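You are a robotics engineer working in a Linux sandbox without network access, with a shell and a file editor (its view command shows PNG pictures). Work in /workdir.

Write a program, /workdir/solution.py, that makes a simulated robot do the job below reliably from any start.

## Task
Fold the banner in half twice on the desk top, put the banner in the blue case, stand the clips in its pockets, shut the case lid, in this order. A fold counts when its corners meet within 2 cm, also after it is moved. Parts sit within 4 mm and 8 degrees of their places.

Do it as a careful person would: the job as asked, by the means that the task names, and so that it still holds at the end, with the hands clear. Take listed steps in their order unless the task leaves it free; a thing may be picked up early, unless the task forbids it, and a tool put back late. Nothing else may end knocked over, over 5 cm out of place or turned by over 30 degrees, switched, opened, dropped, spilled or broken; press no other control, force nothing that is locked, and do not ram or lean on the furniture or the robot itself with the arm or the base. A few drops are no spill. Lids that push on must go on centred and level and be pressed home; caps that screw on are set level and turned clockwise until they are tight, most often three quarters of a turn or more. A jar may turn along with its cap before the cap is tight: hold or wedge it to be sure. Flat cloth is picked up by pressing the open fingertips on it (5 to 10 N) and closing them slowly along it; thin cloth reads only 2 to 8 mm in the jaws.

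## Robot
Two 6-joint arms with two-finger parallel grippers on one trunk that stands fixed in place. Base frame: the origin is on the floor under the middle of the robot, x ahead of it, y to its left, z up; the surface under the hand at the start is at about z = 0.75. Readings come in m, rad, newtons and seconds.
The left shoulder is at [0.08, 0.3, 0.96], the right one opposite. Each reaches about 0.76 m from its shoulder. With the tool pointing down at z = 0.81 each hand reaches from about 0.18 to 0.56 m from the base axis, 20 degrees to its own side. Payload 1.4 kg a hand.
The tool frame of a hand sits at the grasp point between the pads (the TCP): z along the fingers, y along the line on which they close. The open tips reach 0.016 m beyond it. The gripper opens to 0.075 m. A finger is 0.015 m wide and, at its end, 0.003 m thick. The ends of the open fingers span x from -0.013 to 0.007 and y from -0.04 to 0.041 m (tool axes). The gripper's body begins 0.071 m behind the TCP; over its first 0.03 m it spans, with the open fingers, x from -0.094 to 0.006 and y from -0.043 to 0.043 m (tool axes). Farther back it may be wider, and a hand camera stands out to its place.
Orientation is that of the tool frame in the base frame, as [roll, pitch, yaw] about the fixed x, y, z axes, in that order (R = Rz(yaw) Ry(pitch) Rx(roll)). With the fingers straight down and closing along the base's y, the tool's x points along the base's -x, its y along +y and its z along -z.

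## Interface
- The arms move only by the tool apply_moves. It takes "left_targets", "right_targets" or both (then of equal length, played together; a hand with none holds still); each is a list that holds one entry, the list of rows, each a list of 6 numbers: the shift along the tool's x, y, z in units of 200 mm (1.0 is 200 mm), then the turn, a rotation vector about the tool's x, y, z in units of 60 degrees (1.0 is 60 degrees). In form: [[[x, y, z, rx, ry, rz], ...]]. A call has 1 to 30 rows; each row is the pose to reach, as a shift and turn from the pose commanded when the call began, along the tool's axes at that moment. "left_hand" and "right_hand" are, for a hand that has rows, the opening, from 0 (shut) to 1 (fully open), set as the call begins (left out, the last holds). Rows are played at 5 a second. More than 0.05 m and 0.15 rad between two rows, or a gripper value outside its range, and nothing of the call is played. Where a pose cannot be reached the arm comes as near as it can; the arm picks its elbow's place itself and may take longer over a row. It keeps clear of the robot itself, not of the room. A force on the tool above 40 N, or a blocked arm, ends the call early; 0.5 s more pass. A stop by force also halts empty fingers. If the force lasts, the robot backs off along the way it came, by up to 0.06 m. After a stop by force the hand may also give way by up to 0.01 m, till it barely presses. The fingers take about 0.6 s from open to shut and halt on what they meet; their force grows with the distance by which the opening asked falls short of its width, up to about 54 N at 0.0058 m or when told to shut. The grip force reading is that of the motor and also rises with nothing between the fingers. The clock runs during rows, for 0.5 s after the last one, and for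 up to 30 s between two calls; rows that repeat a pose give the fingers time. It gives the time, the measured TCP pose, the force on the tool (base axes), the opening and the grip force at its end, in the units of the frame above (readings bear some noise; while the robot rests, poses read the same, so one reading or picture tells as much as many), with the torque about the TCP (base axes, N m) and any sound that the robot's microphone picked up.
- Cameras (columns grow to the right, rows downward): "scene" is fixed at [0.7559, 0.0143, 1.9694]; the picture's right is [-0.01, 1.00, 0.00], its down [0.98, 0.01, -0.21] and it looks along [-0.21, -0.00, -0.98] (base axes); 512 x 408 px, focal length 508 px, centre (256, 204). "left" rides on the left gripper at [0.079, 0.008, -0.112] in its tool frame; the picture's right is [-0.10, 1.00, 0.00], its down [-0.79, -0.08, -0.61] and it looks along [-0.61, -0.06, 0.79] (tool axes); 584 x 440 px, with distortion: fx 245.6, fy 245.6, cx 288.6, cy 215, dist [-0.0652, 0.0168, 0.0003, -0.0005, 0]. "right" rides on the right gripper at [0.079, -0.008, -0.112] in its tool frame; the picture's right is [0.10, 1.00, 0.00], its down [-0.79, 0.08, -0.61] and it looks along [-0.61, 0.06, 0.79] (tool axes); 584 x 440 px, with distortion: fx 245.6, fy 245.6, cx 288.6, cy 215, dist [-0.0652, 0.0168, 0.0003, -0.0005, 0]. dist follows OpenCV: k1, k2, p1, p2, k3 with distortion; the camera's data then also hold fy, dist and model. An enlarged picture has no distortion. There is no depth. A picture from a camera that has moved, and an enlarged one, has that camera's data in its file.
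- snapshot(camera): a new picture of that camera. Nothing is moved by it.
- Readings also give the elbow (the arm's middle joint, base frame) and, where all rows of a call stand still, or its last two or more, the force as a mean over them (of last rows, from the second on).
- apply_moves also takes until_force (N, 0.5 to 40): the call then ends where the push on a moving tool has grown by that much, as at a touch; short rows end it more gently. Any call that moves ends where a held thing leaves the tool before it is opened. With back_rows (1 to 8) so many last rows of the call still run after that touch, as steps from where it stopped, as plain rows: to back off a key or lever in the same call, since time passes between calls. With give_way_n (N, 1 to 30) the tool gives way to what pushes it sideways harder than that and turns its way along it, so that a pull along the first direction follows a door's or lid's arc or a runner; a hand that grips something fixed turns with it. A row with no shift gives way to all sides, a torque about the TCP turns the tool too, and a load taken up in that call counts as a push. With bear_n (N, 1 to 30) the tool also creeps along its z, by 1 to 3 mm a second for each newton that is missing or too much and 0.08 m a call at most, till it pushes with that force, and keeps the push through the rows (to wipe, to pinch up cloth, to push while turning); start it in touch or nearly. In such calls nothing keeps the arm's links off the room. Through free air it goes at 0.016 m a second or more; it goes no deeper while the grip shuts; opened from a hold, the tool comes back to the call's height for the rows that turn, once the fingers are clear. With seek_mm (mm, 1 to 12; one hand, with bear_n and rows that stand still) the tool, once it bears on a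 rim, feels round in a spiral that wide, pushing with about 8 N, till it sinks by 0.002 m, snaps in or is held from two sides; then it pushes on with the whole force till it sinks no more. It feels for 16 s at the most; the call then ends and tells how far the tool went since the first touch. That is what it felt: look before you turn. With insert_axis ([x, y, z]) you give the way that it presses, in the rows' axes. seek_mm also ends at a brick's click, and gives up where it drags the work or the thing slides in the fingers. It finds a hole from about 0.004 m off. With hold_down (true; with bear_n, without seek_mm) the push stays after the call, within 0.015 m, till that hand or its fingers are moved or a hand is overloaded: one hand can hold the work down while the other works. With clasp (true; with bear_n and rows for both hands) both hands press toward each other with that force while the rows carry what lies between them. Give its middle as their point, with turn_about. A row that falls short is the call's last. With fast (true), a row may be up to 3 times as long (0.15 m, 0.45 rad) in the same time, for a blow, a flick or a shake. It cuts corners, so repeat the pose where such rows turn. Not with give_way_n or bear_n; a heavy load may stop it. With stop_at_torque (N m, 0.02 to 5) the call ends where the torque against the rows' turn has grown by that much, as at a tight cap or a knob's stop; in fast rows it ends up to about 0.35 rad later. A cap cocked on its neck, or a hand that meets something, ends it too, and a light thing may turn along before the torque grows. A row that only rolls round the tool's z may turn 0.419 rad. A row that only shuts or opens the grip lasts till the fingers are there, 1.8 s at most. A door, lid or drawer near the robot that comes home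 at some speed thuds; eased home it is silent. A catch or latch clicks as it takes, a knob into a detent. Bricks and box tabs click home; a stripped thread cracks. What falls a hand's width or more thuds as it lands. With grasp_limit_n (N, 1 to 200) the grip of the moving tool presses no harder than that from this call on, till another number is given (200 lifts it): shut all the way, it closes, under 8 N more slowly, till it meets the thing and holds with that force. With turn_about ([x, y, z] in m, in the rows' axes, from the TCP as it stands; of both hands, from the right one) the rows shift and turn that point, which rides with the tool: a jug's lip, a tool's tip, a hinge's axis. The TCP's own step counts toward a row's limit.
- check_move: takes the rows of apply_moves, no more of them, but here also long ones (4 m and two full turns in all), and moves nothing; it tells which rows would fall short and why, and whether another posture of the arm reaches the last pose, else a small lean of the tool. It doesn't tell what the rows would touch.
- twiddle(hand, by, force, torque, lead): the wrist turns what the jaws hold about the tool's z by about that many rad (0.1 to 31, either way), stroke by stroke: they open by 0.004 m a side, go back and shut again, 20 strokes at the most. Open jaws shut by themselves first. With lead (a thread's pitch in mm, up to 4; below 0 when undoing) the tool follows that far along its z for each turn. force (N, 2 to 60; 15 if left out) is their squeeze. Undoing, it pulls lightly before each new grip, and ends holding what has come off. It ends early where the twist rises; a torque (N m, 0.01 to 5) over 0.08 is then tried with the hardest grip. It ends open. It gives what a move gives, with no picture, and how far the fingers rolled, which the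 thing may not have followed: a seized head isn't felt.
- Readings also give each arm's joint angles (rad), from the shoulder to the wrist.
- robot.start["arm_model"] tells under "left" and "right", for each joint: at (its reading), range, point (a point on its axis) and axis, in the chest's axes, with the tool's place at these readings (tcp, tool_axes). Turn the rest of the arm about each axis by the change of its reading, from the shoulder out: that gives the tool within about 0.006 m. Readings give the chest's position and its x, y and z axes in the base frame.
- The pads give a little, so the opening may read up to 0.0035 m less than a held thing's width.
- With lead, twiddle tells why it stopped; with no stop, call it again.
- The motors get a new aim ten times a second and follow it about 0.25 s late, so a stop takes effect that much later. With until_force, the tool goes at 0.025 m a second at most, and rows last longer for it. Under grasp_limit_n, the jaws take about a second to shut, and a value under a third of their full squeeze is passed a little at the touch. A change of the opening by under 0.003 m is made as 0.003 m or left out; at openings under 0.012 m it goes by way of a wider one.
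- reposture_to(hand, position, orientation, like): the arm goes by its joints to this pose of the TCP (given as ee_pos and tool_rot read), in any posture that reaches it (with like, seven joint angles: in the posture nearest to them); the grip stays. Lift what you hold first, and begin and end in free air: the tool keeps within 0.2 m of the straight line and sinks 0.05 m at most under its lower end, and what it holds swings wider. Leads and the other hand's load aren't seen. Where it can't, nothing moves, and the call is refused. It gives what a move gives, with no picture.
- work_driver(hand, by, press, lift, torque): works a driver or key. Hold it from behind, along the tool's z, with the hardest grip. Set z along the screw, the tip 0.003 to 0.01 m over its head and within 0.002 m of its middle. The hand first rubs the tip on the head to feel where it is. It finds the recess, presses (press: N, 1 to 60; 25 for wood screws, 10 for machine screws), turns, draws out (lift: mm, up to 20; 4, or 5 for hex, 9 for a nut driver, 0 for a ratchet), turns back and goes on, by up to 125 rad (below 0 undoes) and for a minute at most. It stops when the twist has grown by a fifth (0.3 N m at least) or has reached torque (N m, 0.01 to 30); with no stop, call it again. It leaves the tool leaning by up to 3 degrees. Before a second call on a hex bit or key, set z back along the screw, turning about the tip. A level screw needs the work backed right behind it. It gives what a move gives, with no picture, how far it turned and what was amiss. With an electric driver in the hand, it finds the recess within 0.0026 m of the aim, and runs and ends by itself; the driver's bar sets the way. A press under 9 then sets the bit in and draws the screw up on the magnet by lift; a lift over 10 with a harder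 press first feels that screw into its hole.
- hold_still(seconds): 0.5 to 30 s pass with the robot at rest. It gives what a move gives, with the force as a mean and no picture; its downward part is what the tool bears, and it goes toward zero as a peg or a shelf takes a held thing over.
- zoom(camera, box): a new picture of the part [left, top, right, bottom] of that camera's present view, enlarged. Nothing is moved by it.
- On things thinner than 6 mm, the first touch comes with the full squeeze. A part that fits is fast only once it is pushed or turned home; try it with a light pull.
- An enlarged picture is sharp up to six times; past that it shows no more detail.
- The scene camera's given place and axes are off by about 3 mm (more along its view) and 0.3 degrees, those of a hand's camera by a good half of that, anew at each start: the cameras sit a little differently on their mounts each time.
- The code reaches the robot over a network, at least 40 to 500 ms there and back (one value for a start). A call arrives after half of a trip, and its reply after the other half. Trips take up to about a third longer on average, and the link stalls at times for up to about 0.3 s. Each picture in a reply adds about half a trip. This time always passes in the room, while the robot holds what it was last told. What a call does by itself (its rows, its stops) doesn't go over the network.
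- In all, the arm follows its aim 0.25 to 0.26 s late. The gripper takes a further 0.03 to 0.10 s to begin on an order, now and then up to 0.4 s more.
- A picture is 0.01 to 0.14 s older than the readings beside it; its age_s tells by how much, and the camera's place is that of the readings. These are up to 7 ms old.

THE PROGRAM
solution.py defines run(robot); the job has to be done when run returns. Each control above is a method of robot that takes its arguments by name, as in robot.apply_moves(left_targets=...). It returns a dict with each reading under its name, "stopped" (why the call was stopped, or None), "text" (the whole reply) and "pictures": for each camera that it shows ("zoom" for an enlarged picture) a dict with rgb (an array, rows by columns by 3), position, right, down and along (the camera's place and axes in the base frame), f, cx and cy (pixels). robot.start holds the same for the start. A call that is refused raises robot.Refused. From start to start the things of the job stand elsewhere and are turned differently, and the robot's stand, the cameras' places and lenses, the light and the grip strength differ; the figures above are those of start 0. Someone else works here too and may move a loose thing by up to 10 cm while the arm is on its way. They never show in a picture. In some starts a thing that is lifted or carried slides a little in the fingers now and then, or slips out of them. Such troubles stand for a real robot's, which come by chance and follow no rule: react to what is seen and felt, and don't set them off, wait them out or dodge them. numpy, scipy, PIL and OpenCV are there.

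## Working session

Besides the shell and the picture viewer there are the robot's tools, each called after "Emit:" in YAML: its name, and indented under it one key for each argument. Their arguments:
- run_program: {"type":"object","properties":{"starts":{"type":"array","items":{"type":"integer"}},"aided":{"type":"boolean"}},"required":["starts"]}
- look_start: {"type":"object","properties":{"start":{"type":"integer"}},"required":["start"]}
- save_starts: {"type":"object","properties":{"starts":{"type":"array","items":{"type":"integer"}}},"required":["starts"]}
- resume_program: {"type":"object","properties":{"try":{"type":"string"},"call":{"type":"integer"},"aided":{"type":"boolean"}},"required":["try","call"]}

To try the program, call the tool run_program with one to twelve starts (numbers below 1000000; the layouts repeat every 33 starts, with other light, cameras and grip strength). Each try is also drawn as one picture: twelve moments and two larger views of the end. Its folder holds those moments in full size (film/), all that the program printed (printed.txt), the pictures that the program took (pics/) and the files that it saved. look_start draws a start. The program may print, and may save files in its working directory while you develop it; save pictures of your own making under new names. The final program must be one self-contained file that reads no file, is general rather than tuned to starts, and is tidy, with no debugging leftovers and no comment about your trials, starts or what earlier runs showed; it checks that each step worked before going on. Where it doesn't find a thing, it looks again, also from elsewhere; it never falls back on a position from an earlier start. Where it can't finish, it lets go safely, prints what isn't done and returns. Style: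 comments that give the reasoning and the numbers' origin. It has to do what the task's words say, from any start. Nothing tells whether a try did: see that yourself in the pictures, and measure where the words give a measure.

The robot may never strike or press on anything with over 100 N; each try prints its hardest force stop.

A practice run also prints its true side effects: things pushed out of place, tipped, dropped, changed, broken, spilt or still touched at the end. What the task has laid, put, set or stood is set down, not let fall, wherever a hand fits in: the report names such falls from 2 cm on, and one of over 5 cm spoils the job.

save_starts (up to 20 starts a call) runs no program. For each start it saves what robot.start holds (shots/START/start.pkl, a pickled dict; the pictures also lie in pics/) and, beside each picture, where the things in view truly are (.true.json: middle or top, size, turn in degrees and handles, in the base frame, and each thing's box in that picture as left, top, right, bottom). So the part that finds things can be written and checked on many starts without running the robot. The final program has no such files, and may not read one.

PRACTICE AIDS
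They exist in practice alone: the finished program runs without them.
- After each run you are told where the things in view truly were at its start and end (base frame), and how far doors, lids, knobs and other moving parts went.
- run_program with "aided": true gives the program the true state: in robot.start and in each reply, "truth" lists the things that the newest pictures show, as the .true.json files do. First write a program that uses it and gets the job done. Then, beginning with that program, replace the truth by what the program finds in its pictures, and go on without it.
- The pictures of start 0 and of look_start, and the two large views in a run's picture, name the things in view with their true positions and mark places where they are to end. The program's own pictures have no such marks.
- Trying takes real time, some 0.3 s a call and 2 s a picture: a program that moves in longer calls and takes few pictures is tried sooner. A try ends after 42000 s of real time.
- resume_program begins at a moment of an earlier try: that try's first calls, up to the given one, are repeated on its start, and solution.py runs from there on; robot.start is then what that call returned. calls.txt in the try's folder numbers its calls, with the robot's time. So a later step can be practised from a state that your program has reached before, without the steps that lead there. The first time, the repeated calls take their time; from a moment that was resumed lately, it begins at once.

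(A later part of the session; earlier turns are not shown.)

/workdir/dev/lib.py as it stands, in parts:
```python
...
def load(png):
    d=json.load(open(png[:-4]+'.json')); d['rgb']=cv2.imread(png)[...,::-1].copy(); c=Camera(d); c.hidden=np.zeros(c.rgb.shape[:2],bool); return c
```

```bash
cd /workdir; cat src/30_bannerview.py src/48_crew.py; cat dev/dbg.py
```

```text
# ---------------------------------------------------------------------------------------------
# Seeing the banner
# ---------------------------------------------------------------------------------------------

LONG, SHORT = 0.42, 0.297  # the banner's sides, measured where it lay flat


class Tip:
    """A pointed place of the banner's outline, with the two edges that leave it."""

    def __init__(self, place, edges, index=0):
        self.place, self.edges, self.index = place, edges, index
        self.inward = unit(edges[0] + edges[1])
        self.angle = float(np.arccos(np.clip(edges[0] @ edges[1], -1, 1)))
        self.lack = 0.0  # by how much the cloth falls short of it

    @classmethod
    def square(cls, place, inward):
        return cls(place, [heading(bearing(inward) + side * np.pi / 4) for side in (-1, 1)])

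    @classmethod
    def side(cls, place, inward):
        """A place on a straight edge."""
        tip = cls(place, [-across(inward), across(inward)])
        tip.inward = inward
        return tip


class BannerView:
    """The banner's outline on the desk and the tips of that outline, from one picture."""

    def __init__(self, camera, low, high, height=0.002):
        self.camera = camera
        self.chart = chart = Chart(low, high, height)
        self.tint = camera.sample(np.where(camera.hidden, 0, purpleness(camera.rgb)), chart.points)
        self.hidden = cv2.dilate(camera.sample(camera.hidden.astype(np.uint8), chart.points, 1), disc(4))
        self.hidden[[0, 1, -2, -1]] = self.hidden[:, [0, 1, -2, -1]] = 1
        ground = cv2.morphologyEx((self.tint > 0.3).astype(np.uint8), cv2.MORPH_OPEN, disc(1))
        # The print is too pale to tell from the floor by itself, but it is never far from the ground colour.
        mask = ground | (cv2.morphologyEx(ground, cv2.MORPH_CLOSE, disc(11)) & (self.tint > 0.06))
        labels, count = ndimage.label(ndimage.binary_fill_holes(cv2.morphologyEx(mask, cv2.MORPH_CLOSE, disc(2))))
        sizes = np.bincount(labels.ravel(), minlength=2)[1:]
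        self.mask = labels == 1 + sizes.argmax()
        self.area = sizes.max() * chart.cell**2
        self.found = self.area > 4e-4
        self.tips, self.line = [], np.zeros((0, 2))
        if self.found:
            self.middle = chart.points[self.mask][:, :2].mean(0)
            self.line = self._even(chart.outline(self.mask))
            self.seen = chart.read(self.hidden, self.line) == 0
            self.tips = self._find_tips()

    @staticmethod
    def _even(line):
        """The outline smoothed and with one point for each millimetre."""
        line = ndimage.gaussian_filter1d(line, 1.5, axis=0, mode="wrap")
        line = np.vstack([line, line[:1]])
        run = np.append(0, np.cumsum(np.linalg.norm(np.diff(line, axis=0), axis=1)))
        steps = np.arange(0, run[-1], 0.001)
        return np.column_stack([np.interp(steps, run, line[:, k]) for k in (0, 1)])

    def _find_tips(self):
        line = self.line
        ahead, behind = np.roll(line, -18, 0) - line, np.roll(line, 18, 0) - line
        opening = (np.arctan2(behind[:, 1], behind[:, 0]) - np.arctan2(ahead[:, 1], ahead[:, 0])) % (2 * np.pi)
        sharpest = (opening == ndimage.minimum_filter1d(opening, 31, mode="wrap")) & (opening < np.radians(140))
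        return [self._tip_at(index) for index in np.flatnonzero(sharpest & self.seen)]

    def _tip_at(self, index):
        sides = [self.line[(index + sign * np.arange(5, 26)) % len(self.line)] for sign in (1, -1)]
        edges = [unit(side[10:].mean(0) - side[:10].mean(0)) for side in sides]
        tip = Tip(self.line[index], edges, index)
        if tip.angle > np.radians(150):
            tip.inward = across(unit(edges[0] - edges[1]))
        return tip

    def tip_toward(self, direction):
        """The place of the outline that sticks out farthest in a direction."""
        index = int(np.argmax(self.line @ direction))
        return min([tip for tip in self.tips if norm(tip.place - self.line[index]) < 0.012] or [self._tip_at(index)],
                   key=lambda tip: tip.angle)

    def straight(self, index, steps):
        """A point of the line that fits the outline these steps on from an index, and its direction."""
        part = self.line[(index + steps) % len(self.line)]
        way = np.linalg.svd(part - part.mean(0), full_matrices=False)[2][0]
        return part.mean(0), way * np.sign(way @ (part[-1] - part[0]))

    def corner_toward(self, direction):
        """The corner farthest in a direction, placed where its two edges would meet even if it is turned in."""
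        corner = self.tip_toward(direction)
        for _ in range(2):
            (first, onward), (second, back) = (self.straight(corner.index, sign * np.arange(28, 86)) for sign in (1, -1))
            if abs(onward @ back) < 0.9:
                place = first + onward * np.linalg.solve(np.column_stack([onward, -back]), second - first)[0]
                gaps = np.linalg.norm(self.line - place, axis=1)
                corner = Tip(place, [onward, back], int(gaps.argmin()))
                corner.lack = max(0.0, -cv2.pointPolygonTest(self.line.astype(np.float32), tuple(map(float, place)), True))
        return corner

    def along_edge(self, corner, sign, distance):
        """The place on the outline that far from a corner, counterclockwise if the sign is 1."""
        order = (corner.index + sign * np.arange(len(self.line))) % len(self.line)
        index = order[np.argmax(np.linalg.norm(self.line[order] - corner.place, axis=1) >= distance)]
        return Tip.side(self.line[index], across(self.straight(index, np.arange(-22, 41) * sign)[1] * sign))

    def printed(self, lane, aheads, lefts):
        """The share of the banner that shows print in this part of a lane."""
        local = lane.local(self.chart.points[..., :2] - lane.origin)
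        part = (cv2.erode(self.mask.astype(np.uint8), disc(4)) > 0) & (self.hidden == 0)
        for axis, (low, high) in enumerate((aheads, lefts)):
            part &= (low < local[..., axis]) & (local[..., axis] < high)
        return (self.tint[part] < 0.3).sum() / (part.sum() + 100)


class Lane:
    """A strip of the desk along which the banner is drawn out; its trailing edge comes to rest at the origin."""

    def __init__(self, origin, slant, cost=0.0):
        self.origin, self.slant, self.cost = np.array(origin), slant, cost
        self.ahead, self.left = heading(slant), across(heading(slant))

    @classmethod
    def behind(cls, tips):
        """The lane that starts at an end of the banner, given as its left and right tip."""
        return cls((tips[0].place + tips[1].place) / 2, bearing(tips[0].place - tips[1].place) - np.pi / 2)

    def point(self, ahead, left=0.0):
        return self.origin + ahead * self.ahead + left * self.left

    def local(self, way):
        return np.stack([way @ self.ahead, way @ self.left], -1)

    def sides(self, ahead, width):
        """The places that far ahead on the left and the right edge of a cloth in the lane."""
        return [Tip.side(self.point(ahead, side * width / 2), -side * self.left) for side in (1, -1)]

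    def ends(self, depth, left=0.0):
        """The places on the far and the near edge of a cloth in the lane."""
        return [Tip.side(self.point(depth, left), -self.ahead), Tip.side(self.point(0, left), self.ahead)]


class Sheet(Lane):
    """The banner as a lane of about the given slant that starts between its two near corners."""

    def __init__(self, view, slant):
        way = Lane([0, 0], slant)
        self.view, self.near = view, [view.corner_toward(0.8 * side * way.left - way.ahead) for side in (1, -1)]
        lane = Lane.behind(self.near)
        super().__init__(lane.origin, lane.slant)
        self.width = norm(self.near[0].place - self.near[1].place)
        local = self.local(view.line - self.origin)
        self.extent = np.ptp(local, axis=0)
        # The depth in each of five strips, which a layer that sticks out adds to.
        strips = [local[abs(local[:, 1] - share * self.width) < 0.06 * self.width, 0] for share in (0.4, 0.2, 0, -0.2, -0.4)]
        self.depths = np.array([np.ptp(strip) if len(strip) else 0.0 for strip in strips])
        self.depth = float(np.median(self.depths))
        log('sheet', mm(self.origin), round(self.slant, 2), 'w', mm(self.width), 'd', mm(self.depths), 'ext', mm(self.extent), 'corners', [(mm(c.lack), round(np.degrees(c.angle))) for c in self.near], 'A', round(view.area, 3))

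    def on_sides(self, distance):
        """The places on the left and the right edge that far from the near corners."""
        return [self.view.along_edge(corner, sign, distance) for corner, sign in zip(self.near, (-1, 1))]
# ---------------------------------------------------------------------------------------------
# Getting about
# ---------------------------------------------------------------------------------------------

TRAVEL_HEIGHT = 0.14  # of the TCP, clear of the case's walls, the clips and the crumpled banner


def raised(pose, by):
    return pose[0] + UP * by, pose[1]


class Crew:
    """Arms and eyes together: what every step of the job builds on."""

    def __init__(self, arms, eyes):
        self.arms, self.eyes = arms, eyes

    @property
    def case(self):
        return self.eyes.case

    @property
    def edge(self):
        """The desk's near edge, which the case stands a little way behind."""
        return self.eyes.first_case.place[0] - 0.175

    def route(self, hand, goal, height, pace):
        """Rows to a goal: up, round and down, drawn back toward the robot as far as the open lid requires."""
        start = self.arms.aim[hand]

        def aloft(pose, back):
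            point = np.append(pose[0][:2], max(pose[0][2], DESK_Z + height))
            if back == 0:
                return within_reach(hand, (point, pose[1]), ELBOW_BENT)
            out = point[:2] - ARM_ROOT[hand]
            point[:2] -= unit(out) * np.clip(norm(out) - 0.28, 0, back)
            return upright(hand, point, yaw_of(pose[1]))

        def leg(a, b, speed, between=blend):
            count = int(np.ceil(stride(a, b) / (ROW_TIME * min(speed, pace)) - 0.01))
            return [within_reach(hand, between(a, b, step / count)) for step in range(1, count + 1)]

        best, most = None, -np.inf
        enough = min(0.035, *(self.case.clearance(hand, pose, walls=False) - 0.003 for pose in (start, goal)))
        for back in (0, 0.06, 0.12, 0.2, 0.3):
            corners = [start, aloft(start, 0), aloft(start, back), aloft(goal, back), aloft(goal, 0), goal]
            # The arm trails its rows and so cuts corners, which matters most on the way up and down.
            rows = leg(*corners[0:2], 0.22) + leg(*corners[1:3], 0.3)
            rows += leg(*corners[2:4], 0.42, lambda a, b, share: swung(hand, a, b, share))
            rows += leg(*corners[3:5], 0.3) + leg(*corners[4:6], 0.18) + [within_reach(hand, goal)]
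            room = min(self.case.clearance(hand, pose, walls=False) for pose in rows)
            if room > most:
                best, most = rows, room
            if room >= enough:
                break
        if most < 0.015: log('TIGHT ROUTE', hand, round(most, 3), round(enough, 3))
        return best

    def travel(self, goals, gaps=None, height=TRAVEL_HEIGHT, wait=0, pace=0.5):
        rows = {hand: self.route(hand, goal, height, pace) for hand, goal in goals.items()}
        return self.arms.play(self.in_turn(rows) if len(rows) == 2 else rows, gaps, wait)

    def in_turn(self, rows):
        """Both hands' rows, with one hand setting off later if the arms would otherwise meet on the way."""
        def room(rows):
            count = max(map(len, rows.values()))
            return min(between_arms({hand: poses[min(k, len(poses) - 1)] for hand, poses in rows.items()}) for k in range(count))

        orders = [{**rows, hand: [self.arms.aim[hand]] * delay + rows[hand]} for delay in (0, 3, 6, 12, 24) for hand in HANDS]
        return max(orders, key=lambda order: round(min(room(order), ARM_ROOM + 0.01), 2))

    def park(self, hands=HANDS):
        """Draw the hands back; should that be stopped, they go one by one."""
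        for group in [hands] + [[hand] for hand in 2 * tuple(hands)]:
            away = {hand: PARKED[hand] for hand in group if stride(self.arms.aim[hand], PARKED[hand]) > 0.01}
            if away:
                self.travel(away)
        for hand in hands:
            if stride(self.arms.aim[hand], PARKED[hand]) > 0.01:
                raise Trouble(f"the {hand} arm is blocked")
            self.arms.regain(hand)

    def other_views(self):
        """Pictures of the desk from the hands, for what the scene camera doesn't show. They start and end parked."""
        for hand, ys in (("left", (0.55, 0.25)), ("right", (-0.4, -0.1))):
            for y in ys:
                self.arms.go(hand, looking_pose(hand, at([0.25, y], 0.28), at([0.48, y], 0)), speed=0.3, wait=1)
                camera = self.eyes.from_hand(hand)
                self.arms.go(hand, PARKED[hand], speed=0.3)
                yield camera

    def locate_case(self):
        """Find the case: where it was, else anywhere, else with the hands' cameras."""
        eyes = self.eyes
        if self.case and eyes.check_case(self.case):
            return
        if not (eyes.find_case(eyes.scene()) or any(map(eyes.find_case, self.other_views()))):
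            raise Trouble("the open case is not to be seen")
import time as _time, pickle as _pickle
_T0=_time.time()
_A=[None]
def log(*x):
    t=_A[0].state['time'] if _A[0] else 0
    with open('log.txt','a') as f: print(f"[{t}|{_time.time()-_T0:.0f}]",*x,file=f)
def thing(r,name): return [t for t in r.get('truth',[]) if t['name']==name]
def show(a,tag,hands=HANDS):
    _A[0]=a
    for h in hands:
        p,R=a.pose(h)
        log(tag,h[0],p.round(3),'err',np.round((p-a.aim[h][0])*1000).astype(int),np.round(np.degrees(turn_between(a.aim[h][1],R))).astype(int),'F',a.state[h+'_force'],'gap',a.gap(h),(a.state['stopped'] or '')[:90])
def mm(v): return str(np.round(np.asarray(v)*1000).astype(int).tolist()).replace(' ','')
def corners(r):
    t=thing(r,'banner')
    return np.array(t[0]['own_corners']) if t else None
def ban(r,tag=''):
    t=thing(r,'banner')
    if t:
        C=np.array(t[0]['own_corners'])
        log('  ban',tag,mm(C-[0,0,.75]),t[0].get('lies_open'),mm(t[0]['top_z']-.75),mm([norm(C[i]-C[(i+1)%4]) for i in range(4)])); return C
def hung(s,tag,hand='left'):
    s.eyes.robot.snapshot(camera='scene'); C=corners(s.eyes.robot.last)
    if C is not None and tag in('single','taut'): log('  ',tag,[mm(np.linalg.norm(C-fingertips(s.arms.pose(h)),axis=1)/10) for h in ([hand] if tag=='single' else HANDS)])
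    elif C is not None: log('  ',tag,mm((C-s.arms.pose(hand)[0])/10),mm([norm(C[i]-C[(i+1)%4]) for i in range(4)]))
def proj0(c,p):
    d=np.array(p)-c['position']; z=d@c['along']
    return np.array([c['cx']+c['f']*(d@c['right'])/z,c['cy']+c['f']*(d@c['down'])/z])
def zoom_at(robot,c,p,half):
    u=proj0(c,p); r=half*c['f']/((np.array(p)-c['position'])@c['along'])
    box=[max(0,int(u[0]-r)),max(0,int(u[1]-r)),min(512,int(u[0]+r)),min(408,int(u[1]+r))]
    return robot.zoom(camera='scene',box=box)
def lean(hand,p,yaw=None,tmin=0.0,room=0.2):
    o=outward(hand,p)
    for t in np.arange(tmin,1.5,0.05):
        R=tool(o if yaw is None else yaw,t,o)
        if joint_room(hand,np.array(p),R)>room: return np.array(p),R
    log('unreachable',hand,p); return np.array(p),tool(o if yaw is None else yaw,0.6,o)
import re as _re
CAP=[400]
class TimeUp(BaseException): pass
class Spy:
    "keeps the truth of the last picture"
    def __init__(s,r): s.r=r; s.start=r.start; s.last=r.start; s.Refused=r.Refused; s.n=0; s.t=0; s.ex=''
    def __getattr__(s,k):
        f=getattr(s.r,k)
        def g(*a,**kw):
            out=f(*a,**kw); s.n+=1
            s.t=out.get('time',getattr(s,'t',0))
            if out.get('pictures'): s.last=out
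            if out.get('stopped'): log('STOP',out['stopped'].split(';')[0].replace('stopped in ','').replace('the force on the tool passed its limit at','FORCE')[:70],*([] if 'left the tool' in out['stopped'] else [(out[h+'_ee_pos'],out[h+'_force'],np.round(out[h+'_joint angles'],2).tolist(),len(kw.get(h+'_targets',[[]])[0]),np.round(kw.get(h+'_targets',[[[0]]])[0][-1],2).tolist()) for h in HANDS if h+' hand' in out['stopped']]))
            if k not in('snapshot','zoom'):
                ex=[l for l in out.get('text','').splitlines() if l.strip() and not _re.match(r'(time|left_|right_|chest|stopped)',l) and 'stopped in row' not in l and 'joints allow' not in l and 'stops so far' not in l]
                if ex and ' '.join(ex)!=getattr(s,'ex',''): s.ex=' '.join(ex); log('TEXT',s.n,s.ex[:330])
            if s.t>CAP[0]: raise TimeUp()
            return out
        return g
def run(robot):
    import traceback
    try: main(Spy(robot))
    except TimeUp: log('TIME UP')
    except Exception: log(traceback.format_exc()[-900:])
_N=[0]
def save_view(v,label=''):
    im=np.ascontiguousarray(v.camera.sample(v.camera.rgb,v.chart.points)[...,::-1])
    px=lambda p:tuple(int(round(x)) for x in ((p-v.chart.low)/v.chart.cell)[::-1])
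    if v.found:
        for p in v.line[::3]: cv2.circle(im,px(p),0,(0,255,0),-1)
        for t in v.tips:
            col=(0,255,255)
            for e in t.edges: cv2.line(im,px(t.place),px(t.place+e*0.02),col,1)
            cv2.putText(im,f'{np.degrees(t.angle):.0f}',px(t.place-0.016*t.inward),0,0.6,col,2)
    cv2.putText(im,label+f' A={v.area:.3f}',(3,im.shape[0]-8),0,0.7,(255,255,255),2)
    _N[0]+=1; cv2.imwrite(f'view{_N[0]:02d}.jpg',im)
CK={}
def checkpoint(tag,a,e,extra=None):
    A={k:v for k,v in vars(a).items() if k!='robot'}; A['state']={k:v for k,v in a.state.items() if k not in('pictures','truth')}
    E={k:v for k,v in vars(e).items() if k not in('robot','arms','overview','case','first_case')}
    ov=dict(vars(e.overview)); ov['rgb']=e.overview.rgb.shape
    _pickle.dump(dict(n=a.robot.n,A=A,E=E,ov=ov,case=vars(e.case),first=vars(e.first_case),extra=extra,t=a.robot.t),open(f'ck_{tag}.pkl','wb'))
    log('checkpoint',tag,a.robot.n)
def restore(robot):
    import base64
    cks=[_pickle.loads(base64.b64decode(v)) for v in CK.values()]
    c=min(cks,key=lambda c:abs(c['t']-robot.start['time'])); log('restored',c['n'],c['t'],robot.start['time'])
    def mk(cls,d): o=cls.__new__(cls); vars(o).update(d); return o
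    a=mk(Arms,c['A']); a.robot=robot; e=mk(Eyes,c['E']); e.robot,e.arms=robot,a
    e.overview=mk(Camera,c['ov']); e.overview.rgb=np.zeros(c['ov']['rgb'],np.uint8); e.case=mk(Case,c['case']); e.first_case=mk(Case,c['first'])
    robot.n=c['n']; _A[0]=a; robot.extra=c['extra']
    return a,e
def begin(robot):
    if CK and robot.start.get('time',1)>0: return restore(robot)
    a=Arms(robot); _A[0]=a; e=Eyes(robot,a)
    a.follow({k:[(a.aim[k][0]+[0,0,0.04],a.aim[k][1]),PARKED[k]] for k in HANDS},speed=0.4)
    Crew(a,e).locate_case(); calibrate(e); checkpoint('cal',a,e)
    return a,e
def start_no():
    import os,re
    return os.getcwd()
def which(robot):
    "layout number from the truth"
    b=thing(robot.start,'banner')[0]['own_corners'][0]
    return min(LAYOUTS,key=lambda k:norm(np.array(LAYOUTS[k])-b))
def tclips(robot): log('  true',[(t['centre'],t['yaw'],t['tilt']) for t in robot.last.get('truth',[]) if 'clip' in t['name'] or t['name']=='blue case'])
LAYOUTS={0: [0.41, 0.13, 0.774], 1: [0.371, 0.095, 0.752], 2: [0.264, 0.204, 0.766], 3: [0.355, 0.111, 0.76], 4: [0.384, 0.037, 0.776], 5: [0.43, -0.028, 0.779], 6: [0.461, 0.215, 0.751], 7: [0.455, 0.172, 0.764], 8: [0.339, 0.218, 0.768], 9: [0.455, 0.103, 0.768], 10: [0.451, 0.269, 0.766], 11: [0.374, 0.198, 0.764], 12: [0.416, 0.285, 0.763], 13: [0.463, 0.358, 0.768], 14: [0.434, 0.213, 0.751], 15: [0.409, 0.361, 0.765], 16: [0.43, -0.039, 0.76], 17: [0.359, 0.042, 0.765], 18: [0.434, 0.183, 0.754], 19: [0.412, 0.157, 0.77], 20: [0.351, 0.272, 0.754], 21: [0.394, 0.184, 0.766], 22: [0.449, 0.252, 0.764], 23: [0.359, 0.181, 0.765], 24: [0.354, 0.311, 0.776], 25: [0.341, 0.253, 0.765], 26: [0.44, 0.336, 0.768], 27: [0.438, 0.376, 0.759], 28: [0.355, 0.179, 0.762], 29: [0.404, -0.034, 0.76], 30: [0.4, 0.203, 0.773],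 31: [0.424, 0.162, 0.751], 32: [0.388, 0.235, 0.758]}
def dbg_view(v,s): save_view(v); ban(s.eyes.robot.last)
def dbg_hung(s,*a): hung(s,*a)
_V={}
def dbg_near(v,hand): _V[hand]=v
def dbg_corner(ex,c,hand):
    v=_V[hand]
    log('  corner',hand[0],'exp',mm(ex.place),'got',c and (mm(c.place-ex.place),mm(c.missing)))
    im=np.ascontiguousarray(v.camera.sample(v.camera.rgb,v.chart.points)[...,::-1])
    px=lambda p:tuple(int(round(x)) for x in ((p-v.chart.low)/v.chart.cell)[::-1])
    if v.found:
        for p in v.line[v.seen][::3]: cv2.circle(im,px(p),0,(0,255,0),-1)
    cv2.circle(im,px(ex.place),2,(255,255,0),-1)
    if c: cv2.circle(im,px(c.place),2,(0,0,255),-1)
    _N[0]+=1; cv2.imwrite(f'corner{_N[0]:02d}.jpg',im)
def dbg_pinch(s,ps,tag):
    a=s.arms
    for p in ps:
        q,R=a.pose(p.hand); t=fingertips((q,R))-fingertips(p.pose(0))
        p.note=(getattr(p,'note','') if tag!='press' else '')+f" {tag} {1000*t[:2]@p.closing:.0f},{1000*t[:2]@across(p.closing):.0f},{1000*t[2]:.0f}"
        if tag=='up': log('pinch',p.hand[0],mm(p.tip.place),f'ang {np.degrees(p.tip.angle):.0f} yaw {np.degrees(p.yaw):.0f} tilt {p.tilt:.1f} askew {np.degrees(np.arccos(min(1,p.closing@p.tip.inward))):.0f}',p.note,'gap',a.gap(p.hand))
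        if tag=='up': s.eyes.robot.snapshot(camera=p.hand)
def inlane(C,lane): return mm([[*lane.local(c[:2]-lane.origin),c[2]-.75] for c in C])
def dbg_release(s,tag,lane,places):
    a=s.arms
    if tag in('down','open','pinched'):
        for h in HANDS:
            if stride(a.aim[h],PARKED[h])>.01: s.eyes.robot.snapshot(camera=h)
    C=corners(s.eyes.robot.last)
    if tag=='down': log('  tips',[(inlane([fingertips(a.pose(h))],lane),places and mm(lane.local(fingertips(a.pose(h))[:2]-places[h])),round(np.degrees(yaw_of(a.pose(h)[1])-lane.slant)),round(float(np.arccos(-a.pose(h)[1][2,2])),2)) for h in HANDS])
    if C is not None: log('  ',tag,inlane(C,lane))
def truth_now(s):
    s.eyes.robot.snapshot(camera='scene'); return corners(s.eyes.robot.last)
def dbg_halves(s,tag,lane):
    C=truth_now(s)
    if C is None: return
    m=(fingertips(s.arms.pose('left'))+fingertips(s.arms.pose('right')))/2
    log('  ',tag,mm([[*lane.local((c-m)[:2]),(c-m)[2]] for c in C]),'span',mm(s.span()))
def dbg_single(s,hand,lane):
    C=truth_now(s); s.eyes.robot.snapshot(camera=hand)
    if C is None: return
    m=fingertips(s.arms.pose(hand)); log('   hung1',mm([[*lane.local((c-m)[:2]),(c-m)[2]] for c in C]),'gap',s.arms.gap(hand))
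def dbg_fold(s,n,lane):
    C=corners(s.eyes.robot.last)
    if C is None: return True
    if n==1:
        i=np.argsort(C[:,:2]@lane.left); e=[]
        for k in (i[2:],i[:2]):
            k=k[np.argsort(C[k,2])]; e.append(C[k[1]]-C[k[0]])
        worst=max(map(norm,e)); log('FOLD1 true',mm(worst),'top-bottom l,r',[mm([*lane.local(x[:2]),x[2]]) for x in e],inlane(C,lane))
    else:
        worst=max(norm(p-q) for p in C for q in C); log('FOLD%d true'%n,mm(worst),inlane(C,lane))
    checkpoint(f'fold{n}',s.arms,s.eyes,(lane.origin,lane.slant))
    s.worst=worst
    if n<3:
        save_view(lane.view,f"{s.arms.state['time']:.0f} F{n} {1000*worst:.0f}")
        for k in ([0,1] if n==1 else [int(lane.near[1].place[0]<lane.near[0].place[0])]): shot2(s.eyes,lane.near[k],f'{s.arms.state["time"]:.0f} F{n} {1000*worst:.0f}')
    return worst<(.06 if n==1 else .09)
def dbg_pocket(s,pocket):
    T=s.eyes.robot.last.get('truth',[]); c=[t for t in T if t['name']=='blue case']
    cl=[t for t in T if 'clip' in t['name']]
    if cl:
        q=s.arms.pose('right')[0]; t=min(cl,key=lambda t:norm(np.array(t['centre'])-q))
        o=np.array(c[0]['centre'][:2]) if c else s.case.place
        log('    true',mm(np.array(t['centre'])-[o[0]+POCKET_X,o[1]+pocket,.769]),t['yaw'],t['tilt'],c and (c[0]['centre'][:2],c[0]['yaw']),'F',s.arms.state['right_force'])
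def dbg_steps(s,pocket,steps):
    if not getattr(s,'stepwise',False): yield steps; return
    for part in (steps[:2],steps[2:3],steps[3:4],steps[4:]):
        yield part
        if part[-1] is not steps[-1]: s.eyes.robot.snapshot(camera='right'); dbg_pocket(s,pocket)
def dbg_lid(s,tag,shift):
    s.eyes.robot.snapshot(camera='right'); a=s.arms
    log('lid',tag,'shift',mm(shift),'err',mm(a.pose('right')[0]-a.aim['right'][0]),'gap',a.gap('right'),a.state['right_force'],[(t['name'],t.get('now'),t.get('centre')) for t in s.eyes.robot.last.get('truth',[]) if t['name'] in('case lid','blue case')])
def dbg_seated(s,pocket):
    cam=s.eyes.from_hand('right'); case=s.eyes.case_from('right',cam); dbg_pocket(s,pocket)
    if case: seated_in(cam,*case,pocket)
_K=[0]
def shot(e,hand,p,r,tag):
    "zoomed picture round p with the true corners drawn in"
    robot=e.robot
    if hand=='scene':
        cam=e.scene(box_corners(np.array(p)-[r,r,0],np.array(p)+[r,r,0.01]))
    else:
        a=e.arms; c0=e.from_hand(hand); u=np.clip(c0.pixels(np.array(p)),r,[584-r,440-r])
        cam=Camera(robot.zoom(camera=hand,box=[int(u[0]-r),int(u[1]-r),int(u[0]+r),int(u[1]+r)])['pictures']['zoom'])
        (ra,rx),(pt,ax)=a.reading(hand),a.pose(hand)
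        cam=cam.moved(np.append(pt-ra,turn_between(rx,ax)),ra); cam=cam.moved((e.mount_error[hand].reshape(2,3)@ax.T).ravel(),pt)
    im=np.clip(cam.rgb[...,::-1]*1.4,0,255).astype(np.uint8).copy(); C=ban(robot.last,tag)
    for c in ([] if C is None else C):
        u,v=(tuple(int(x) for x in np.clip(cam.pixels(q),-999,1999)) for q in (c,at(c,0))); cv2.circle(im,u,3,(0,0,255),-1); cv2.line(im,u,v,(0,255,0),1)
    cv2.putText(im,tag,(3,22),0,.7,(0,255,255),2); _K[0]+=1; cv2.imwrite(f'shot{_K[0]:02d}.jpg',im); return C
def shot2(e,t,tag):
    global log
    keep,log=log,lambda *x:None
    try: shot(e,'scene',at(t.place+0.025*t.inward,0),0.06,tag)
    finally: log=keep
def dbg_view(v,s): save_view(v,f"{s.arms.state['time']:.0f}")
def dbg_sheet(s,sheet):
    C=corners(s.eyes.robot.last)
    if C is None or sheet.view.area<.06: return
    i=np.argsort(C[:,:2]@sheet.ahead); out=[]
    for k in (i[:2],i[2:]):
        for j in k[np.argsort(-C[k,:2]@sheet.left)]: out.append(f'{j}:'+mm([*sheet.local(C[j,:2]-sheet.origin),C[j,2]-.75]))
    log('  TRUE',' '.join(out))
def dbg_enough(s,sheet,turns): return turns>=getattr(s,'enough',9) and s.is_open(sheet)
```

```bash
cd /workdir; for s in 0 1 2 4 5 6 7 11 13 16 22 24; do echo "== $s"; grep -B7 "FOLD1 true" runs/031_start$s/log.txt | grep -E "still|down|FOLD1" | sed 's/|[0-9]*\]/]/' | cut -c1-190; done; python3 -c "
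import json;d=json.load(open('shots/0/pics/'+[f for f in __import__('os').listdir('shots/0/pics') if 'scene' in f and 'true' in f][0]));print([t for t in (d if isinstance(d,list) else d['things']) if t['name']=='banner'])"; which gcc cc g++ clang; python3 -c "import numba" ; python3 -c "import mujoco"
```

```text
== 0
[295.9]    still [[12,221,-100],[2,201,-122],[-6,-201,-136],[10,-191,-137]] span 376
[300.5]    down [[-111,219,-10],[-134,206,-10],[-128,-203,-8],[-123,-194,-10]] span 375
[309.1] FOLD1 true 28 top-bottom l,r ['[24,14,0]', '[-5,-10,2]'] [[18,214,1],[-6,200,1],[-3,-208,3],[3,-198,1]]
== 1
[297.1]    still [[16,213,-119],[9,208,-125],[-1,-201,-140],[15,-195,-137]] span 380
[301.0]    down [[-119,212,-11],[-128,209,-11],[-132,-203,-8],[-77,-147,-11]] span 378
[307.5] FOLD1 true 79 top-bottom l,r ['[8,3,0]', '[-55,-56,2]'] [[11,211,1],[3,208,1],[-1,-204,3],[54,-148,1]]
[569.8]    still [[-9,-201,-138],[-4,-199,-136],[9,213,-126],[-10,211,-124]] span 378
[573.7]    down [[-130,-204,-8],[-123,-203,-10],[-124,212,-12],[-130,209,-4]] span 379
[580.7] FOLD1 true 10 top-bottom l,r ['[-6,-2,8]', '[-7,-1,2]'] [[-1,-205,5],[6,-204,3],[8,210,1],[2,208,9]]
== 2
[413.2]    still [[1,-198,-138],[-15,-180,-128],[-11,226,-98],[-2,213,-127]] span 375
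[417.9]    down [[-134,-202,-11],[-129,-182,-1],[-118,223,-11],[-112,177,-11]] span 376
[427.1] FOLD1 true 45 top-bottom l,r ['[-12,43,1]', '[3,20,10]'] [[-4,-205,1],[-1,-185,11],[-19,216,2],[-8,172,1]]
== 4
[382.6]    still [[7,211,-113],[15,171,19],[31,-198,-127],[7,-199,-132]] span 363
[386.6]    down [[-99,207,-12],[17,165,22],[-115,-197,-12],[-122,-201,-11]] span 364
[393.9] FOLD1 true 153 top-bottom l,r ['[149,-36,1]', '[7,4,0]'] [[3,207,1],[152,171,2],[4,-196,1],[-3,-201,1]]
[590.5]    still [[35,198,-141],[14,201,-98],[0,-200,-126],[24,-203,-125]] span 377
[594.5]    down [[-112,207,-12],[-75,203,-11],[-124,-198,-5],[-102,-188,-12]] span 374
[601.1] FOLD1 true 36 top-bottom l,r ['[36,-2,1]', '[-23,-11,6]'] [[0,207,1],[36,205,2],[4,-198,7],[27,-187,1]]
== 5
[558.3]    still [[19,210,-128],[15,206,-131],[-2,-200,-130],[26,-197,-129]] span 374
[562.8]    down [[-114,211,-14],[-123,207,-14],[-116,-203,-1],[-104,-192,-14]] span 371
[570.9] FOLD1 true 17 top-bottom l,r ['[10,4,0]', '[-10,-6,13]'] [[12,208,1],[2,204,1],[9,-205,14],[19,-199,1]]
== 6
[420.7]    still [[5,205,-127],[28,202,-128],[16,-206,-137],[-2,-201,-134]] span 376
[425.1]    down [[-113,202,-12],[-71,201,-12],[-129,-209,-12],[-128,-200,-6]] span 379
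[433.3] FOLD1 true 42 top-bottom l,r ['[42,2,0]', '[1,10,6]'] [[4,196,1],[46,198,1],[4,-214,1],[5,-204,7]]
== 7
[300.2]    still [[1,206,-130],[19,207,-130],[21,-206,-135],[18,-202,-133]] span 381
[304.6]    down [[-127,205,-13],[-117,208,-13],[-118,-207,-13],[-125,-207,-13]] span 379
[312.2] FOLD1 true 11 top-bottom l,r ['[10,4,0]', '[-6,1,0]'] [[-1,203,1],[9,207,1],[10,-208,1],[4,-207,1]]
[636.7]    still [[2,206,-128],[14,209,-131],[16,-204,-135],[7,-204,-132]] span 377
[641.1]    down [[-116,204,-11],[-55,192,-11],[-81,-206,-11],[-122,-204,-11]] span 378
[649.2] FOLD1 true 62 top-bottom l,r ['[-61,10,0]', '[-40,1,0]'] [[1,205,1],[63,195,1],[46,-204,1],[6,-203,1]]
== 11
[503.6]    still [[13,-220,-133],[40,-169,-129],[18,186,-2],[65,159,-180]] span 366
[507.5]    down [[-117,-226,-9],[-91,-138,-7],[17,184,4],[-74,152,-11]] span 367
[515.0] FOLD1 true 159 top-bottom l,r ['[154,34,12]', '[26,90,1]'] [[0,-210,5],[27,-120,6],[194,203,13],[40,169,1]]
[647.5]    still [[30,-195,-16],[-5,-220,-125],[30,137,-180],[5,172,-27]] span 377
[651.3]    down [[3,-187,-13],[-112,-220,-1],[-167,147,-9],[-2,171,-6]] span 375
[659.0] FOLD1 true 161 top-bottom l,r ['[161,-7,5]', '[-125,-11,12]'] [[127,-171,2],[2,-182,14],[1,189,5],[162,182,10]]
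== 13
[415.9] FOLD1 true 209 top-bottom l,r ['[202,-2,1]', '[-209,-8,3]'] [[-6,-206,5],[203,-198,2],[198,206,2],[-4,208,1]]
[466.1] FOLD1 true 213 top-bottom l,r ['[213,-14,3]', '[212,6,12]'] [[208,-199,14],[-4,-205,2],[-1,209,1],[211,194,4]]
[514.4] FOLD1 true 223 top-bottom l,r ['[222,-2,6]', '[216,7,6]'] [[-4,-205,2],[212,-198,8],[215,207,7],[-8,209,1]]
[564.1] FOLD1 true 219 top-bottom l,r ['[-185,31,1]', '[219,3,12]'] [[215,-203,13],[-4,-206,1],[-3,207,6],[182,176,5]]
== 16
[301.1]    still [[12,203,-127],[29,199,-127],[30,-203,-125],[22,-201,-126]] span 370
[305.2]    down [[-120,203,-10],[-114,207,-10],[-90,-206,-10],[-97,-200,1]] span 366
[312.4] FOLD1 true 14 top-bottom l,r ['[6,3,0]', '[-8,6,10]'] [[13,207,1],[19,210,1],[29,-202,1],[22,-196,11]]
== 22
[272.3]    still [[13,218,-118],[27,201,-103],[5,-193,-134],[6,-185,-128]] span 365
[276.4]    down [[-115,215,0],[-76,199,-14],[-122,-192,-12],[-128,-193,-14]] span 372
[284.1] FOLD1 true 44 top-bottom l,r ['[-40,13,13]', '[5,1,2]'] [[0,207,14],[40,194,1],[7,-199,3],[2,-200,1]]
[588.8]    still [[21,214,-127],[36,207,-123],[24,-200,-134],[7,-193,-133]] span 371
[592.9]    down [[-120,212,8],[-109,196,-2],[-108,-205,-13],[-127,-198,-16]] span 371
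[600.7] FOLD1 true 22 top-bottom l,r ['[-11,15,12]', '[19,-7,3]'] [[7,209,27],[18,194,15],[19,-206,4],[0,-199,1]]
== 24
[425.7]    still [[1,213,-122],[0,204,-113],[-7,-199,-137],[9,-198,-131]] span 372
[429.7]    down [[-123,209,-13],[-116,210,-13],[-133,-198,-13],[-75,-178,-13]] span 369
[437.9] FOLD1 true 60 top-bottom l,r ['[6,1,0]', '[57,20,0]'] [[-6,204,1],[0,205,1],[-10,-203,1],[46,-183,1]]
[{'name': 'banner', 'centre': [0.558, 0.104, 0.769], 'corners': [[0.41, 0.13, 0.774], [0.481, 0.052, 0.767], [0.683, 0.076, 0.752], [0.678, 0.186, 0.753]], 'top_z': 0.812, 'own_corners': [[0.41, 0.13, 0.774], [0.492, 0.093, 0.751], [0.665, 0.091, 0.751], [0.648, 0.201, 0.751]], 'lies_open': 0.28, 'box': [257, 173, 333, 291]}]which: no gcc in (/usr/local/sbin:/usr/local/bin:/usr/sbin:/usr/bin:/sbin:/bin)
which: no cc in (/usr/local/sbin:/usr/local/bin:/usr/sbin:/usr/bin:/sbin:/bin)
which: no g++ in (/usr/local/sbin:/usr/local/bin:/usr/sbin:/usr/bin:/sbin:/bin)
which: no clang in (/usr/local/sbin:/usr/local/bin:/usr/sbin:/usr/bin:/sbin:/bin)
Traceback (most recent call last):
  File "<string>", line 1, in <module>
    import numba
ModuleNotFoundError: No module named 'numba'
```

```bash
cd /workdir; for s in 0 1 2 4 5 6 7 16 22 24; do echo "== $s"; grep -E "hung1|FOLD2|FOLD3" runs/031_start$s/log.txt | sed 's/|[0-9]*\]/]/' | cut -c1-150; done; cat dev/views.py; ls runs/031_start7
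```

```text
== 0
[331.0]    hung1 [[-11,-21,-200],[-23,-35,-181],[10,-59,-187],[17,-18,-205]] gap 0.002
[344.0] FOLD2 true 49 [[-7,-44,16],[-5,-52,1],[8,-89,1],[-14,-46,1]]
[373.3] FOLD3 true 57 [[443,-191,51],[430,-191,24],[392,-191,25],[438,-191,43]]
== 1
[597.7]    hung1 [[8,-59,-192],[77,64,-229],[11,72,-229],[-19,-50,-194]] gap 0.0019
[610.5] FOLD2 true 193 [[34,-107,0],[122,-33,1],[17,71,1],[2,-121,4]]
== 2
[448.7]    hung1 [[43,70,-231],[-2,-65,-170],[-14,-79,-209],[-37,63,-231]] gap 0.0019
[464.3] FOLD2 true 243 [[46,55,1],[35,-80,1],[-9,-124,1],[20,118,8]]
== 4
[621.0]    hung1 [[61,79,-227],[-8,-32,-195],[5,-37,-169],[67,50,-216]] gap 0.0019
[631.5] FOLD2 true 126 [[46,21,1],[26,-85,1],[38,-105,1],[62,-14,9]]
== 5
[594.0]    hung1 [[16,45,-232],[-10,-43,-199],[1,-39,-197],[42,31,-232]] gap 0.0017
[607.5] FOLD2 true 156 [[-9,65,1],[24,-88,1],[3,-72,1],[23,46,1]]
== 6
[453.6]    hung1 [[-4,-16,-199],[0,25,-209],[12,-6,-208],[20,-14,-189]] gap 0.0024
[466.2] FOLD2 true 44 [[24,-74,1],[3,-51,1],[20,-57,1],[45,-64,1]]
[495.2] FOLD3 true 35 [[397,-169,5],[424,-146,5],[420,-152,5],[418,-169,5]]
== 7
[332.3]    hung1 [[-25,-62,-189],[-10,47,-230],[63,49,-230],[17,-66,-193]] gap 0.0017
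[345.1] FOLD2 true 172 [[-1,-78,1],[9,94,1],[89,30,0],[1,-77,1]]
== 16
[330.6]    hung1 [[-5,38,-214],[5,45,-218],[12,46,-215],[17,-9,-194]] gap 0.0024
[341.4] FOLD2 true 71 [[3,-59,1],[16,-38,1],[4,-35,1],[69,-62,10]]
[367.6] FOLD3 true 58 [[408,-392,16],[414,-391,20],[441,-391,15],[396,-427,5]]
== 22
[302.2]    hung1 [[-8,-46,-199],[11,74,-225],[57,21,-227],[10,-27,-190]] gap 0.002
[313.7] FOLD2 true 157 [[-6,-78,20],[30,74,1],[17,7,2],[22,-65,4]]
[618.2]    hung1 [[5,-21,-201],[-20,80,-227],[44,67,-227],[8,-41,-175]] gap 0.0125
[630.2] FOLD2 true 149 [[-5,-48,2],[-7,63,29],[60,26,2],[28,-80,7]]
== 24
import sys,glob,cv2,numpy as np
# views.py RUN starts cols W : one row per start, duplicates dropped
R,S,cols,W=sys.argv[1],sys.argv[2].split(','),int(sys.argv[3]),int(sys.argv[4]); skip=int(sys.argv[5]) if len(sys.argv)>5 else 2
rows=[]; H=int(W*.66)
for s in S:
    ims=[];prev=None
    for f in sorted(glob.glob(f'/workdir/runs/{R}_start{s}/view*.jpg'))[skip:]:
        i=cv2.imread(f); k=W/i.shape[1]; i=cv2.resize(i,None,fx=k,fy=k,interpolation=cv2.INTER_AREA)
        o=np.zeros((H,W,3),np.uint8); o[:min(H,len(i))]=i[:H,:W]; o[-14:,:W//2]=i[-14:,:W//2]
        if prev is not None and (np.abs(o.astype(int)-prev).max(2)>40).mean()<0.004: continue
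        prev=o.astype(int); o=o.copy(); cv2.putText(o,s,(W-25,H-4),0,.45,(0,255,255),1); ims.append(o)
    rows+=ims
rows+=[rows[0]*0]*(-len(rows)%cols)
cv2.imwrite('/workdir/v/a.png',np.vstack([np.hstack(rows[k:k+cols]) for k in range(0,len(rows),cols)])); print(len(rows))
calls.txt
ck_cal.pkl
ck_flat.pkl
ck_fold1.pkl
ck_fold2.pkl
film
film.png
log.txt
pics
printed.txt
shot01.jpg
shot02.jpg
shot03.jpg
shot04.jpg
shot05.jpg
solution.py
view01.jpg
view02.jpg
view03.jpg
view04.jpg
view05.jpg
view06.jpg
view07.jpg
view08.jpg
view09.jpg
view10.jpg
view11.jpg
view12.jpg
view13.jpg
view14.jpg
view15.jpg
view16.jpg
view17.jpg
view18.jpg
view19.jpg
view20.jpg
view21.jpg
view22.jpg
view23.jpg
view24.jpg
view25.jpg
view26.jpg
view27.jpg
view28.jpg
```

```bash
cd /workdir; ls runs | sed 's/_start.*//' | uniq -c | tr '\n' ' '; grep -l -i "fold2" runs/0{18,20,24,25,26}_*/log.txt; grep -h -i -E "fold ?2" runs/0{18,20,24,25,26}_*/log.txt | cut -c1-200 | head -30; ls src_v1 src_v2; cat src_v2/60_fold.py
```

```text
      1 002       1 004       1 005       6 006       4 007       2 008       6 009       5 010       3 011       4 012      12 013       1 014       1 015      12 016       1 017       1 018       2 019      12 020      12 021       4 022       4 023      12 024      12 025      12 026       1 027       1 028       1 029      12 030      12 031 runs/018_start0/log.txt
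runs/026_start5/log.txt
[260.9|669]   ban fold2 [[396,-108,3],[371,-97,1],[320,-124,1],[381,-119,2]] 0.28 46 [27,58,61,19]
[260.9|669] checkpoint fold2 157
[260.9|669] FOLD2 [[29,4,1],[4,15,-1],[-47,-12,-1],[14,-7,0]]
[299.6|2031] FOLD2 true 27 [[21,84,1],[6,75,3],[10,102,8],[25,93,9]]
[299.6|2031] checkpoint fold2 171
src_v1:
10_motion.py
20_pictures.py
25_fitting.py
27_models.py
30_bannerview.py
35_clipview.py
40_eyes.py
45_calibration.py
48_crew.py
50_cloth.py
55_spread.py
60_fold.py
65_stow.py
70_clips.py
80_lid.py

src_v2:
10_motion.py
20_pictures.py
25_fitting.py
27_models.py
30_bannerview.py
35_clipview.py
40_eyes.py
45_calibration.py
48_crew.py
50_cloth.py
55_spread.py
60_fold.py
65_stow.py
70_clips.py
80_lid.py
# ---------------------------------------------------------------------------------------------
# Folding
# ---------------------------------------------------------------------------------------------


def strip_ends(lane):
    """The two ends of the once folded banner in a lane, each as the left and the right hand's tip."""
    return [(lane.corner(0, -SHORT / 2), lane.corner(LONG / 2, -SHORT / 2)), (lane.corner(LONG / 2, SHORT / 2), lane.corner(0, SHORT / 2))]


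def folding_stations(grasp, length):
    """Ahead and height: out till the lower half lies on the desk, and back to where the cameras see its corners."""
    half = length / 2
    return grasp.grazing() + [(half - 0.015, grasp.drop - half - 0.005), (0.62 * half + 0.015, 0.55 * half), (length - grasp.drop + 0.05, 0.055)]


class Folder(Spreader):
    """Each fold: take an end by its corners, hang the banner, lay its lower half down, and bring the end back onto it."""

    def plan_fold(self, ends, length, layers, slants, onward):
        """The best pinches at one of these ends and the lane to fold in, or None."""
        lanes = self.lanes(norm(ends[0][0].place - ends[0][1].place), length / 2, slants)
        best, least, onward = None, np.inf, lru_cache(None)(onward)
        for pinches in sorted((pair for tips in ends for pair in islice(self.pairs(tips, EDGEWISE, layers), 12)), key=pinching_cost):
            grasp = Grasp.of(pinches, length)
            stations = folding_stations(grasp, length)
            # A hand that faces back along the lane has its gripper between its camera and the lower corner.
            own = pinching_cost(pinches) + sum(abs(yaw_of(axes)) > 2 for axes in grasp.axes.values())**2
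            lane, cost = self.best_lane(grasp, lanes, [(length - grasp.drop, 0.01), stations[3], stations[0]], onward, least - own)
            if lane:
                best, least = (pinches, lane), cost + own
        log('plan', best and ([(mm(p.tip.place), round(np.degrees(p.yaw)), p.tilt) for p in best[0]], mm(best[1].origin), round(best[1].slant, 2)), round(least, 1))
        return best

    def fold(self, ends, length, layers, slants, onward):
        """Fold the banner, which is this long, by one of these ends. Returns the lane in which it then lies, or None."""
        pinches, lane = self.plan_fold(ends, length, layers, slants, onward) or (None, None)
        if pinches is None or not self.pinch(pinches, flat=True):
            return None
        held, grasp = Lane.behind([p.tip for p in pinches]), Grasp.of(pinches, length)
        width, stations = norm(pinches[0].tip.place - pinches[1].tip.place), folding_stations(grasp, length)
        if not self.hang(grasp, lane):
            return None
        for attempt in range(3):
            if attempt and not self.carry([grasp.poses(lane, 0.1, 0.6 * grasp.drop), grasp.poses(lane, -HANG_BACK, grasp.drop + 0.07)]):
                return None
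            if not (self.shake_out(lane) if attempt or layers == 1 else self.carry([self.arms.aim], wait=4)):
                return None
            dbg_hung(self, 'hang')
            if not self.carry([grasp.poses(lane, *station) for station in stations], [0.15] * 4 + [0.12] * 2):
                return None
            corners = self.lower_corners(grasp, lane, stations[-1], width, layers)
            if corners:
                break
        else:
            self.carry([grasp.poses(lane, 0.1, 0.015)])
            return None
        end = Lane.behind(corners)
        turning = yawed(end.slant - held.slant)[:2, :2]
        places = {p.hand: corner.place + turning @ (p.anchor - p.tip.place) for p, corner in zip(pinches, corners)}

        def over(short, height):
            return both_at({hand: at(place + short * end.ahead, height) for hand, place in places.items()}, grasp.turned(end.slant))

        if not self.carry([over(0.012, 0.028), over(0, 0.005 + 2 * layers * LAYER)], 0.06):
            return None
        self.arms.settle(HANDS, 0.0025, 2)
        dbg_release(self, 'down', end, places)
        self.release({p.hand: -turning @ p.closing for p in pinches})
        dbg_release(self, 'open', end, places)
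        return end

    def lower_corners(self, grasp, lane, station, width, layers):
        """The trailing edge's corners as the hands' cameras see them, or None if one is tucked under or isn't found."""
        for shift in (0, -0.025, 0.025):
            if shift and not self.carry([grasp.poses(lane, station[0] + shift, station[1])], 0.1):
                return None
            views = [self.eyes.banner_near(hand, lane.origin, layers * LAYER, width / 2 + 0.12) for hand in HANDS]
            edge = lane
            for within in (0.07, 0.025):
                # Best is a hand's own picture, in which the errors of its arm drop out.
                sightings = [[view.corner(edge.corner(0, side * width / 2), within) for view in views[::side]] for side in (1, -1)]
                corners = [own or other for own, other in sightings]
                if None in corners:
                    break
                edge = Lane.behind(corners)
            for hand, corner in zip(HANDS, corners): dbg_corner(lane.corner(0, SIDE[hand] * width / 2), corner, hand)
            if None not in corners:
                whole = abs(norm(corners[0].place - corners[1].place) - width) < 0.018
                return corners if whole and max(corner.missing for corner in corners) < 0.01 else None
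        return None

    def ease_of_second_fold(self, lane):
        return pinching_cost(self.best_pair(strip_ends(lane), EDGEWISE, 2))

    def fold_by_middle(self, view, corners):
        """Lift the banner by the middles of its long sides, so that its halves hang together, and lay these down."""
        tips = []
        for corner, way in zip(corners, (-1, 1)):
            side = view.line[(corner.index + way * np.arange(300)) % len(view.line)]
            place = side[np.argmax(np.linalg.norm(side - corner.place, axis=1) >= LONG / 2)]
            tips.append(Tip.side(place, way * across(unit(place - corner.place))))
        pinches = self.best_pair([tips], GATHER)
        if pinches is None or not self.pinch(pinches):
            return None
        grasp = Grasp.of(pinches, (LONG - GATHER[3]) / 2)
        stations = grasp.grazing() + [(grasp.drop, 0.03), (grasp.drop + 0.02, 0.008)]
        lane, cost = self.best_lane(grasp, self.lanes(SHORT, LONG / 2, np.arange(-0.3, 0.61, 0.15)), [stations[-1], stations[0]], self.ease_of_second_fold)
        log('lane', mm(lane.origin), round(lane.slant, 2), 'cost', round(cost, 1))
        if not (self.hang(grasp, lane) and self.shake_out(lane)):
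            return None
        dbg_hung(self, 'hang')
        if not self.carry([grasp.poses(lane, *station) for station in stations], 0.13):
            return None
        dbg_release(self, 'down', lane, None)
        self.release(dict.fromkeys(HANDS, 1.5 * lane.ahead), 0.04)
        dbg_release(self, 'open', lane, None)
        return lane

    def rectangle(self, view, lane, depth, width):
        """The lane of a rectangle of about this size that the outline shows, and its corners by their (ahead, left) signs."""
        tips = {(ahead, side): view.tip_toward((2 * ahead - 1) * lane.ahead + side * lane.left) for ahead in (0, 1) for side in (1, -1)}
        edge = Lane.behind([tips[0, 1], tips[0, -1]])
        corners = {(ahead, side): view.corner(Tip(tip.place, edge.corner(ahead * depth, side * width / 2).edges), 0.03)
                   for (ahead, side), tip in tips.items()}
        log('rectangle', round(edge.slant, 2), [c and (mm(edge.local(c.place - edge.origin)), mm(c.missing)) for c in corners.values()])
        return edge, corners

    def fold_once(self, view, corners):
        """Short side onto short side. Returns the strip's ends if the corners meet, else None."""
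        if self.by_middle:
            lane = self.fold_by_middle(view, corners)
        else:
            lane = self.fold([corners], LONG, 1, np.arange(-0.3, 0.61, 0.15), self.ease_of_second_fold)
        self.let_go()
        if lane is None:
            return None
        lane, corners = self.rectangle(self.look(), lane, LONG / 2, SHORT)
        if not dbg_fold(self, 1, lane): return None
        ends = [(corners[0, -1], corners[1, -1]), (corners[1, 1], corners[0, 1])]
        return [tips for tips in ends if None not in tips]

    def packet_pinch(self, tip):
        """The right hand's best pinch at the middle of the packet's side, with the packet to the fingers' left, or None."""
        return next((p for p in self.pinch_choices("right", tip, SCOOP, 4) if p.closing @ across(heading(p.yaw)) > 0), None)

    def fold_again(self, ends):
        """One end of the strip onto the other. Returns the packet's lane if the corners meet, else None."""
        def onward(lane):
            pinch = self.packet_pinch(Tip.side(lane.point(SHORT / 4, -LONG / 4), lane.left))
            return pinching_cost(pinch and [pinch])

        lane = self.fold(ends, SHORT, 2, np.arange(-1.5, 1.51, 0.25), onward)
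        self.let_go()
        if lane is None:
            return None
        view = self.look()
        lane, corners = self.rectangle(view, lane, SHORT / 2, LONG / 2)
        if not dbg_fold(self, 2, lane): return None
        return view, lane
```

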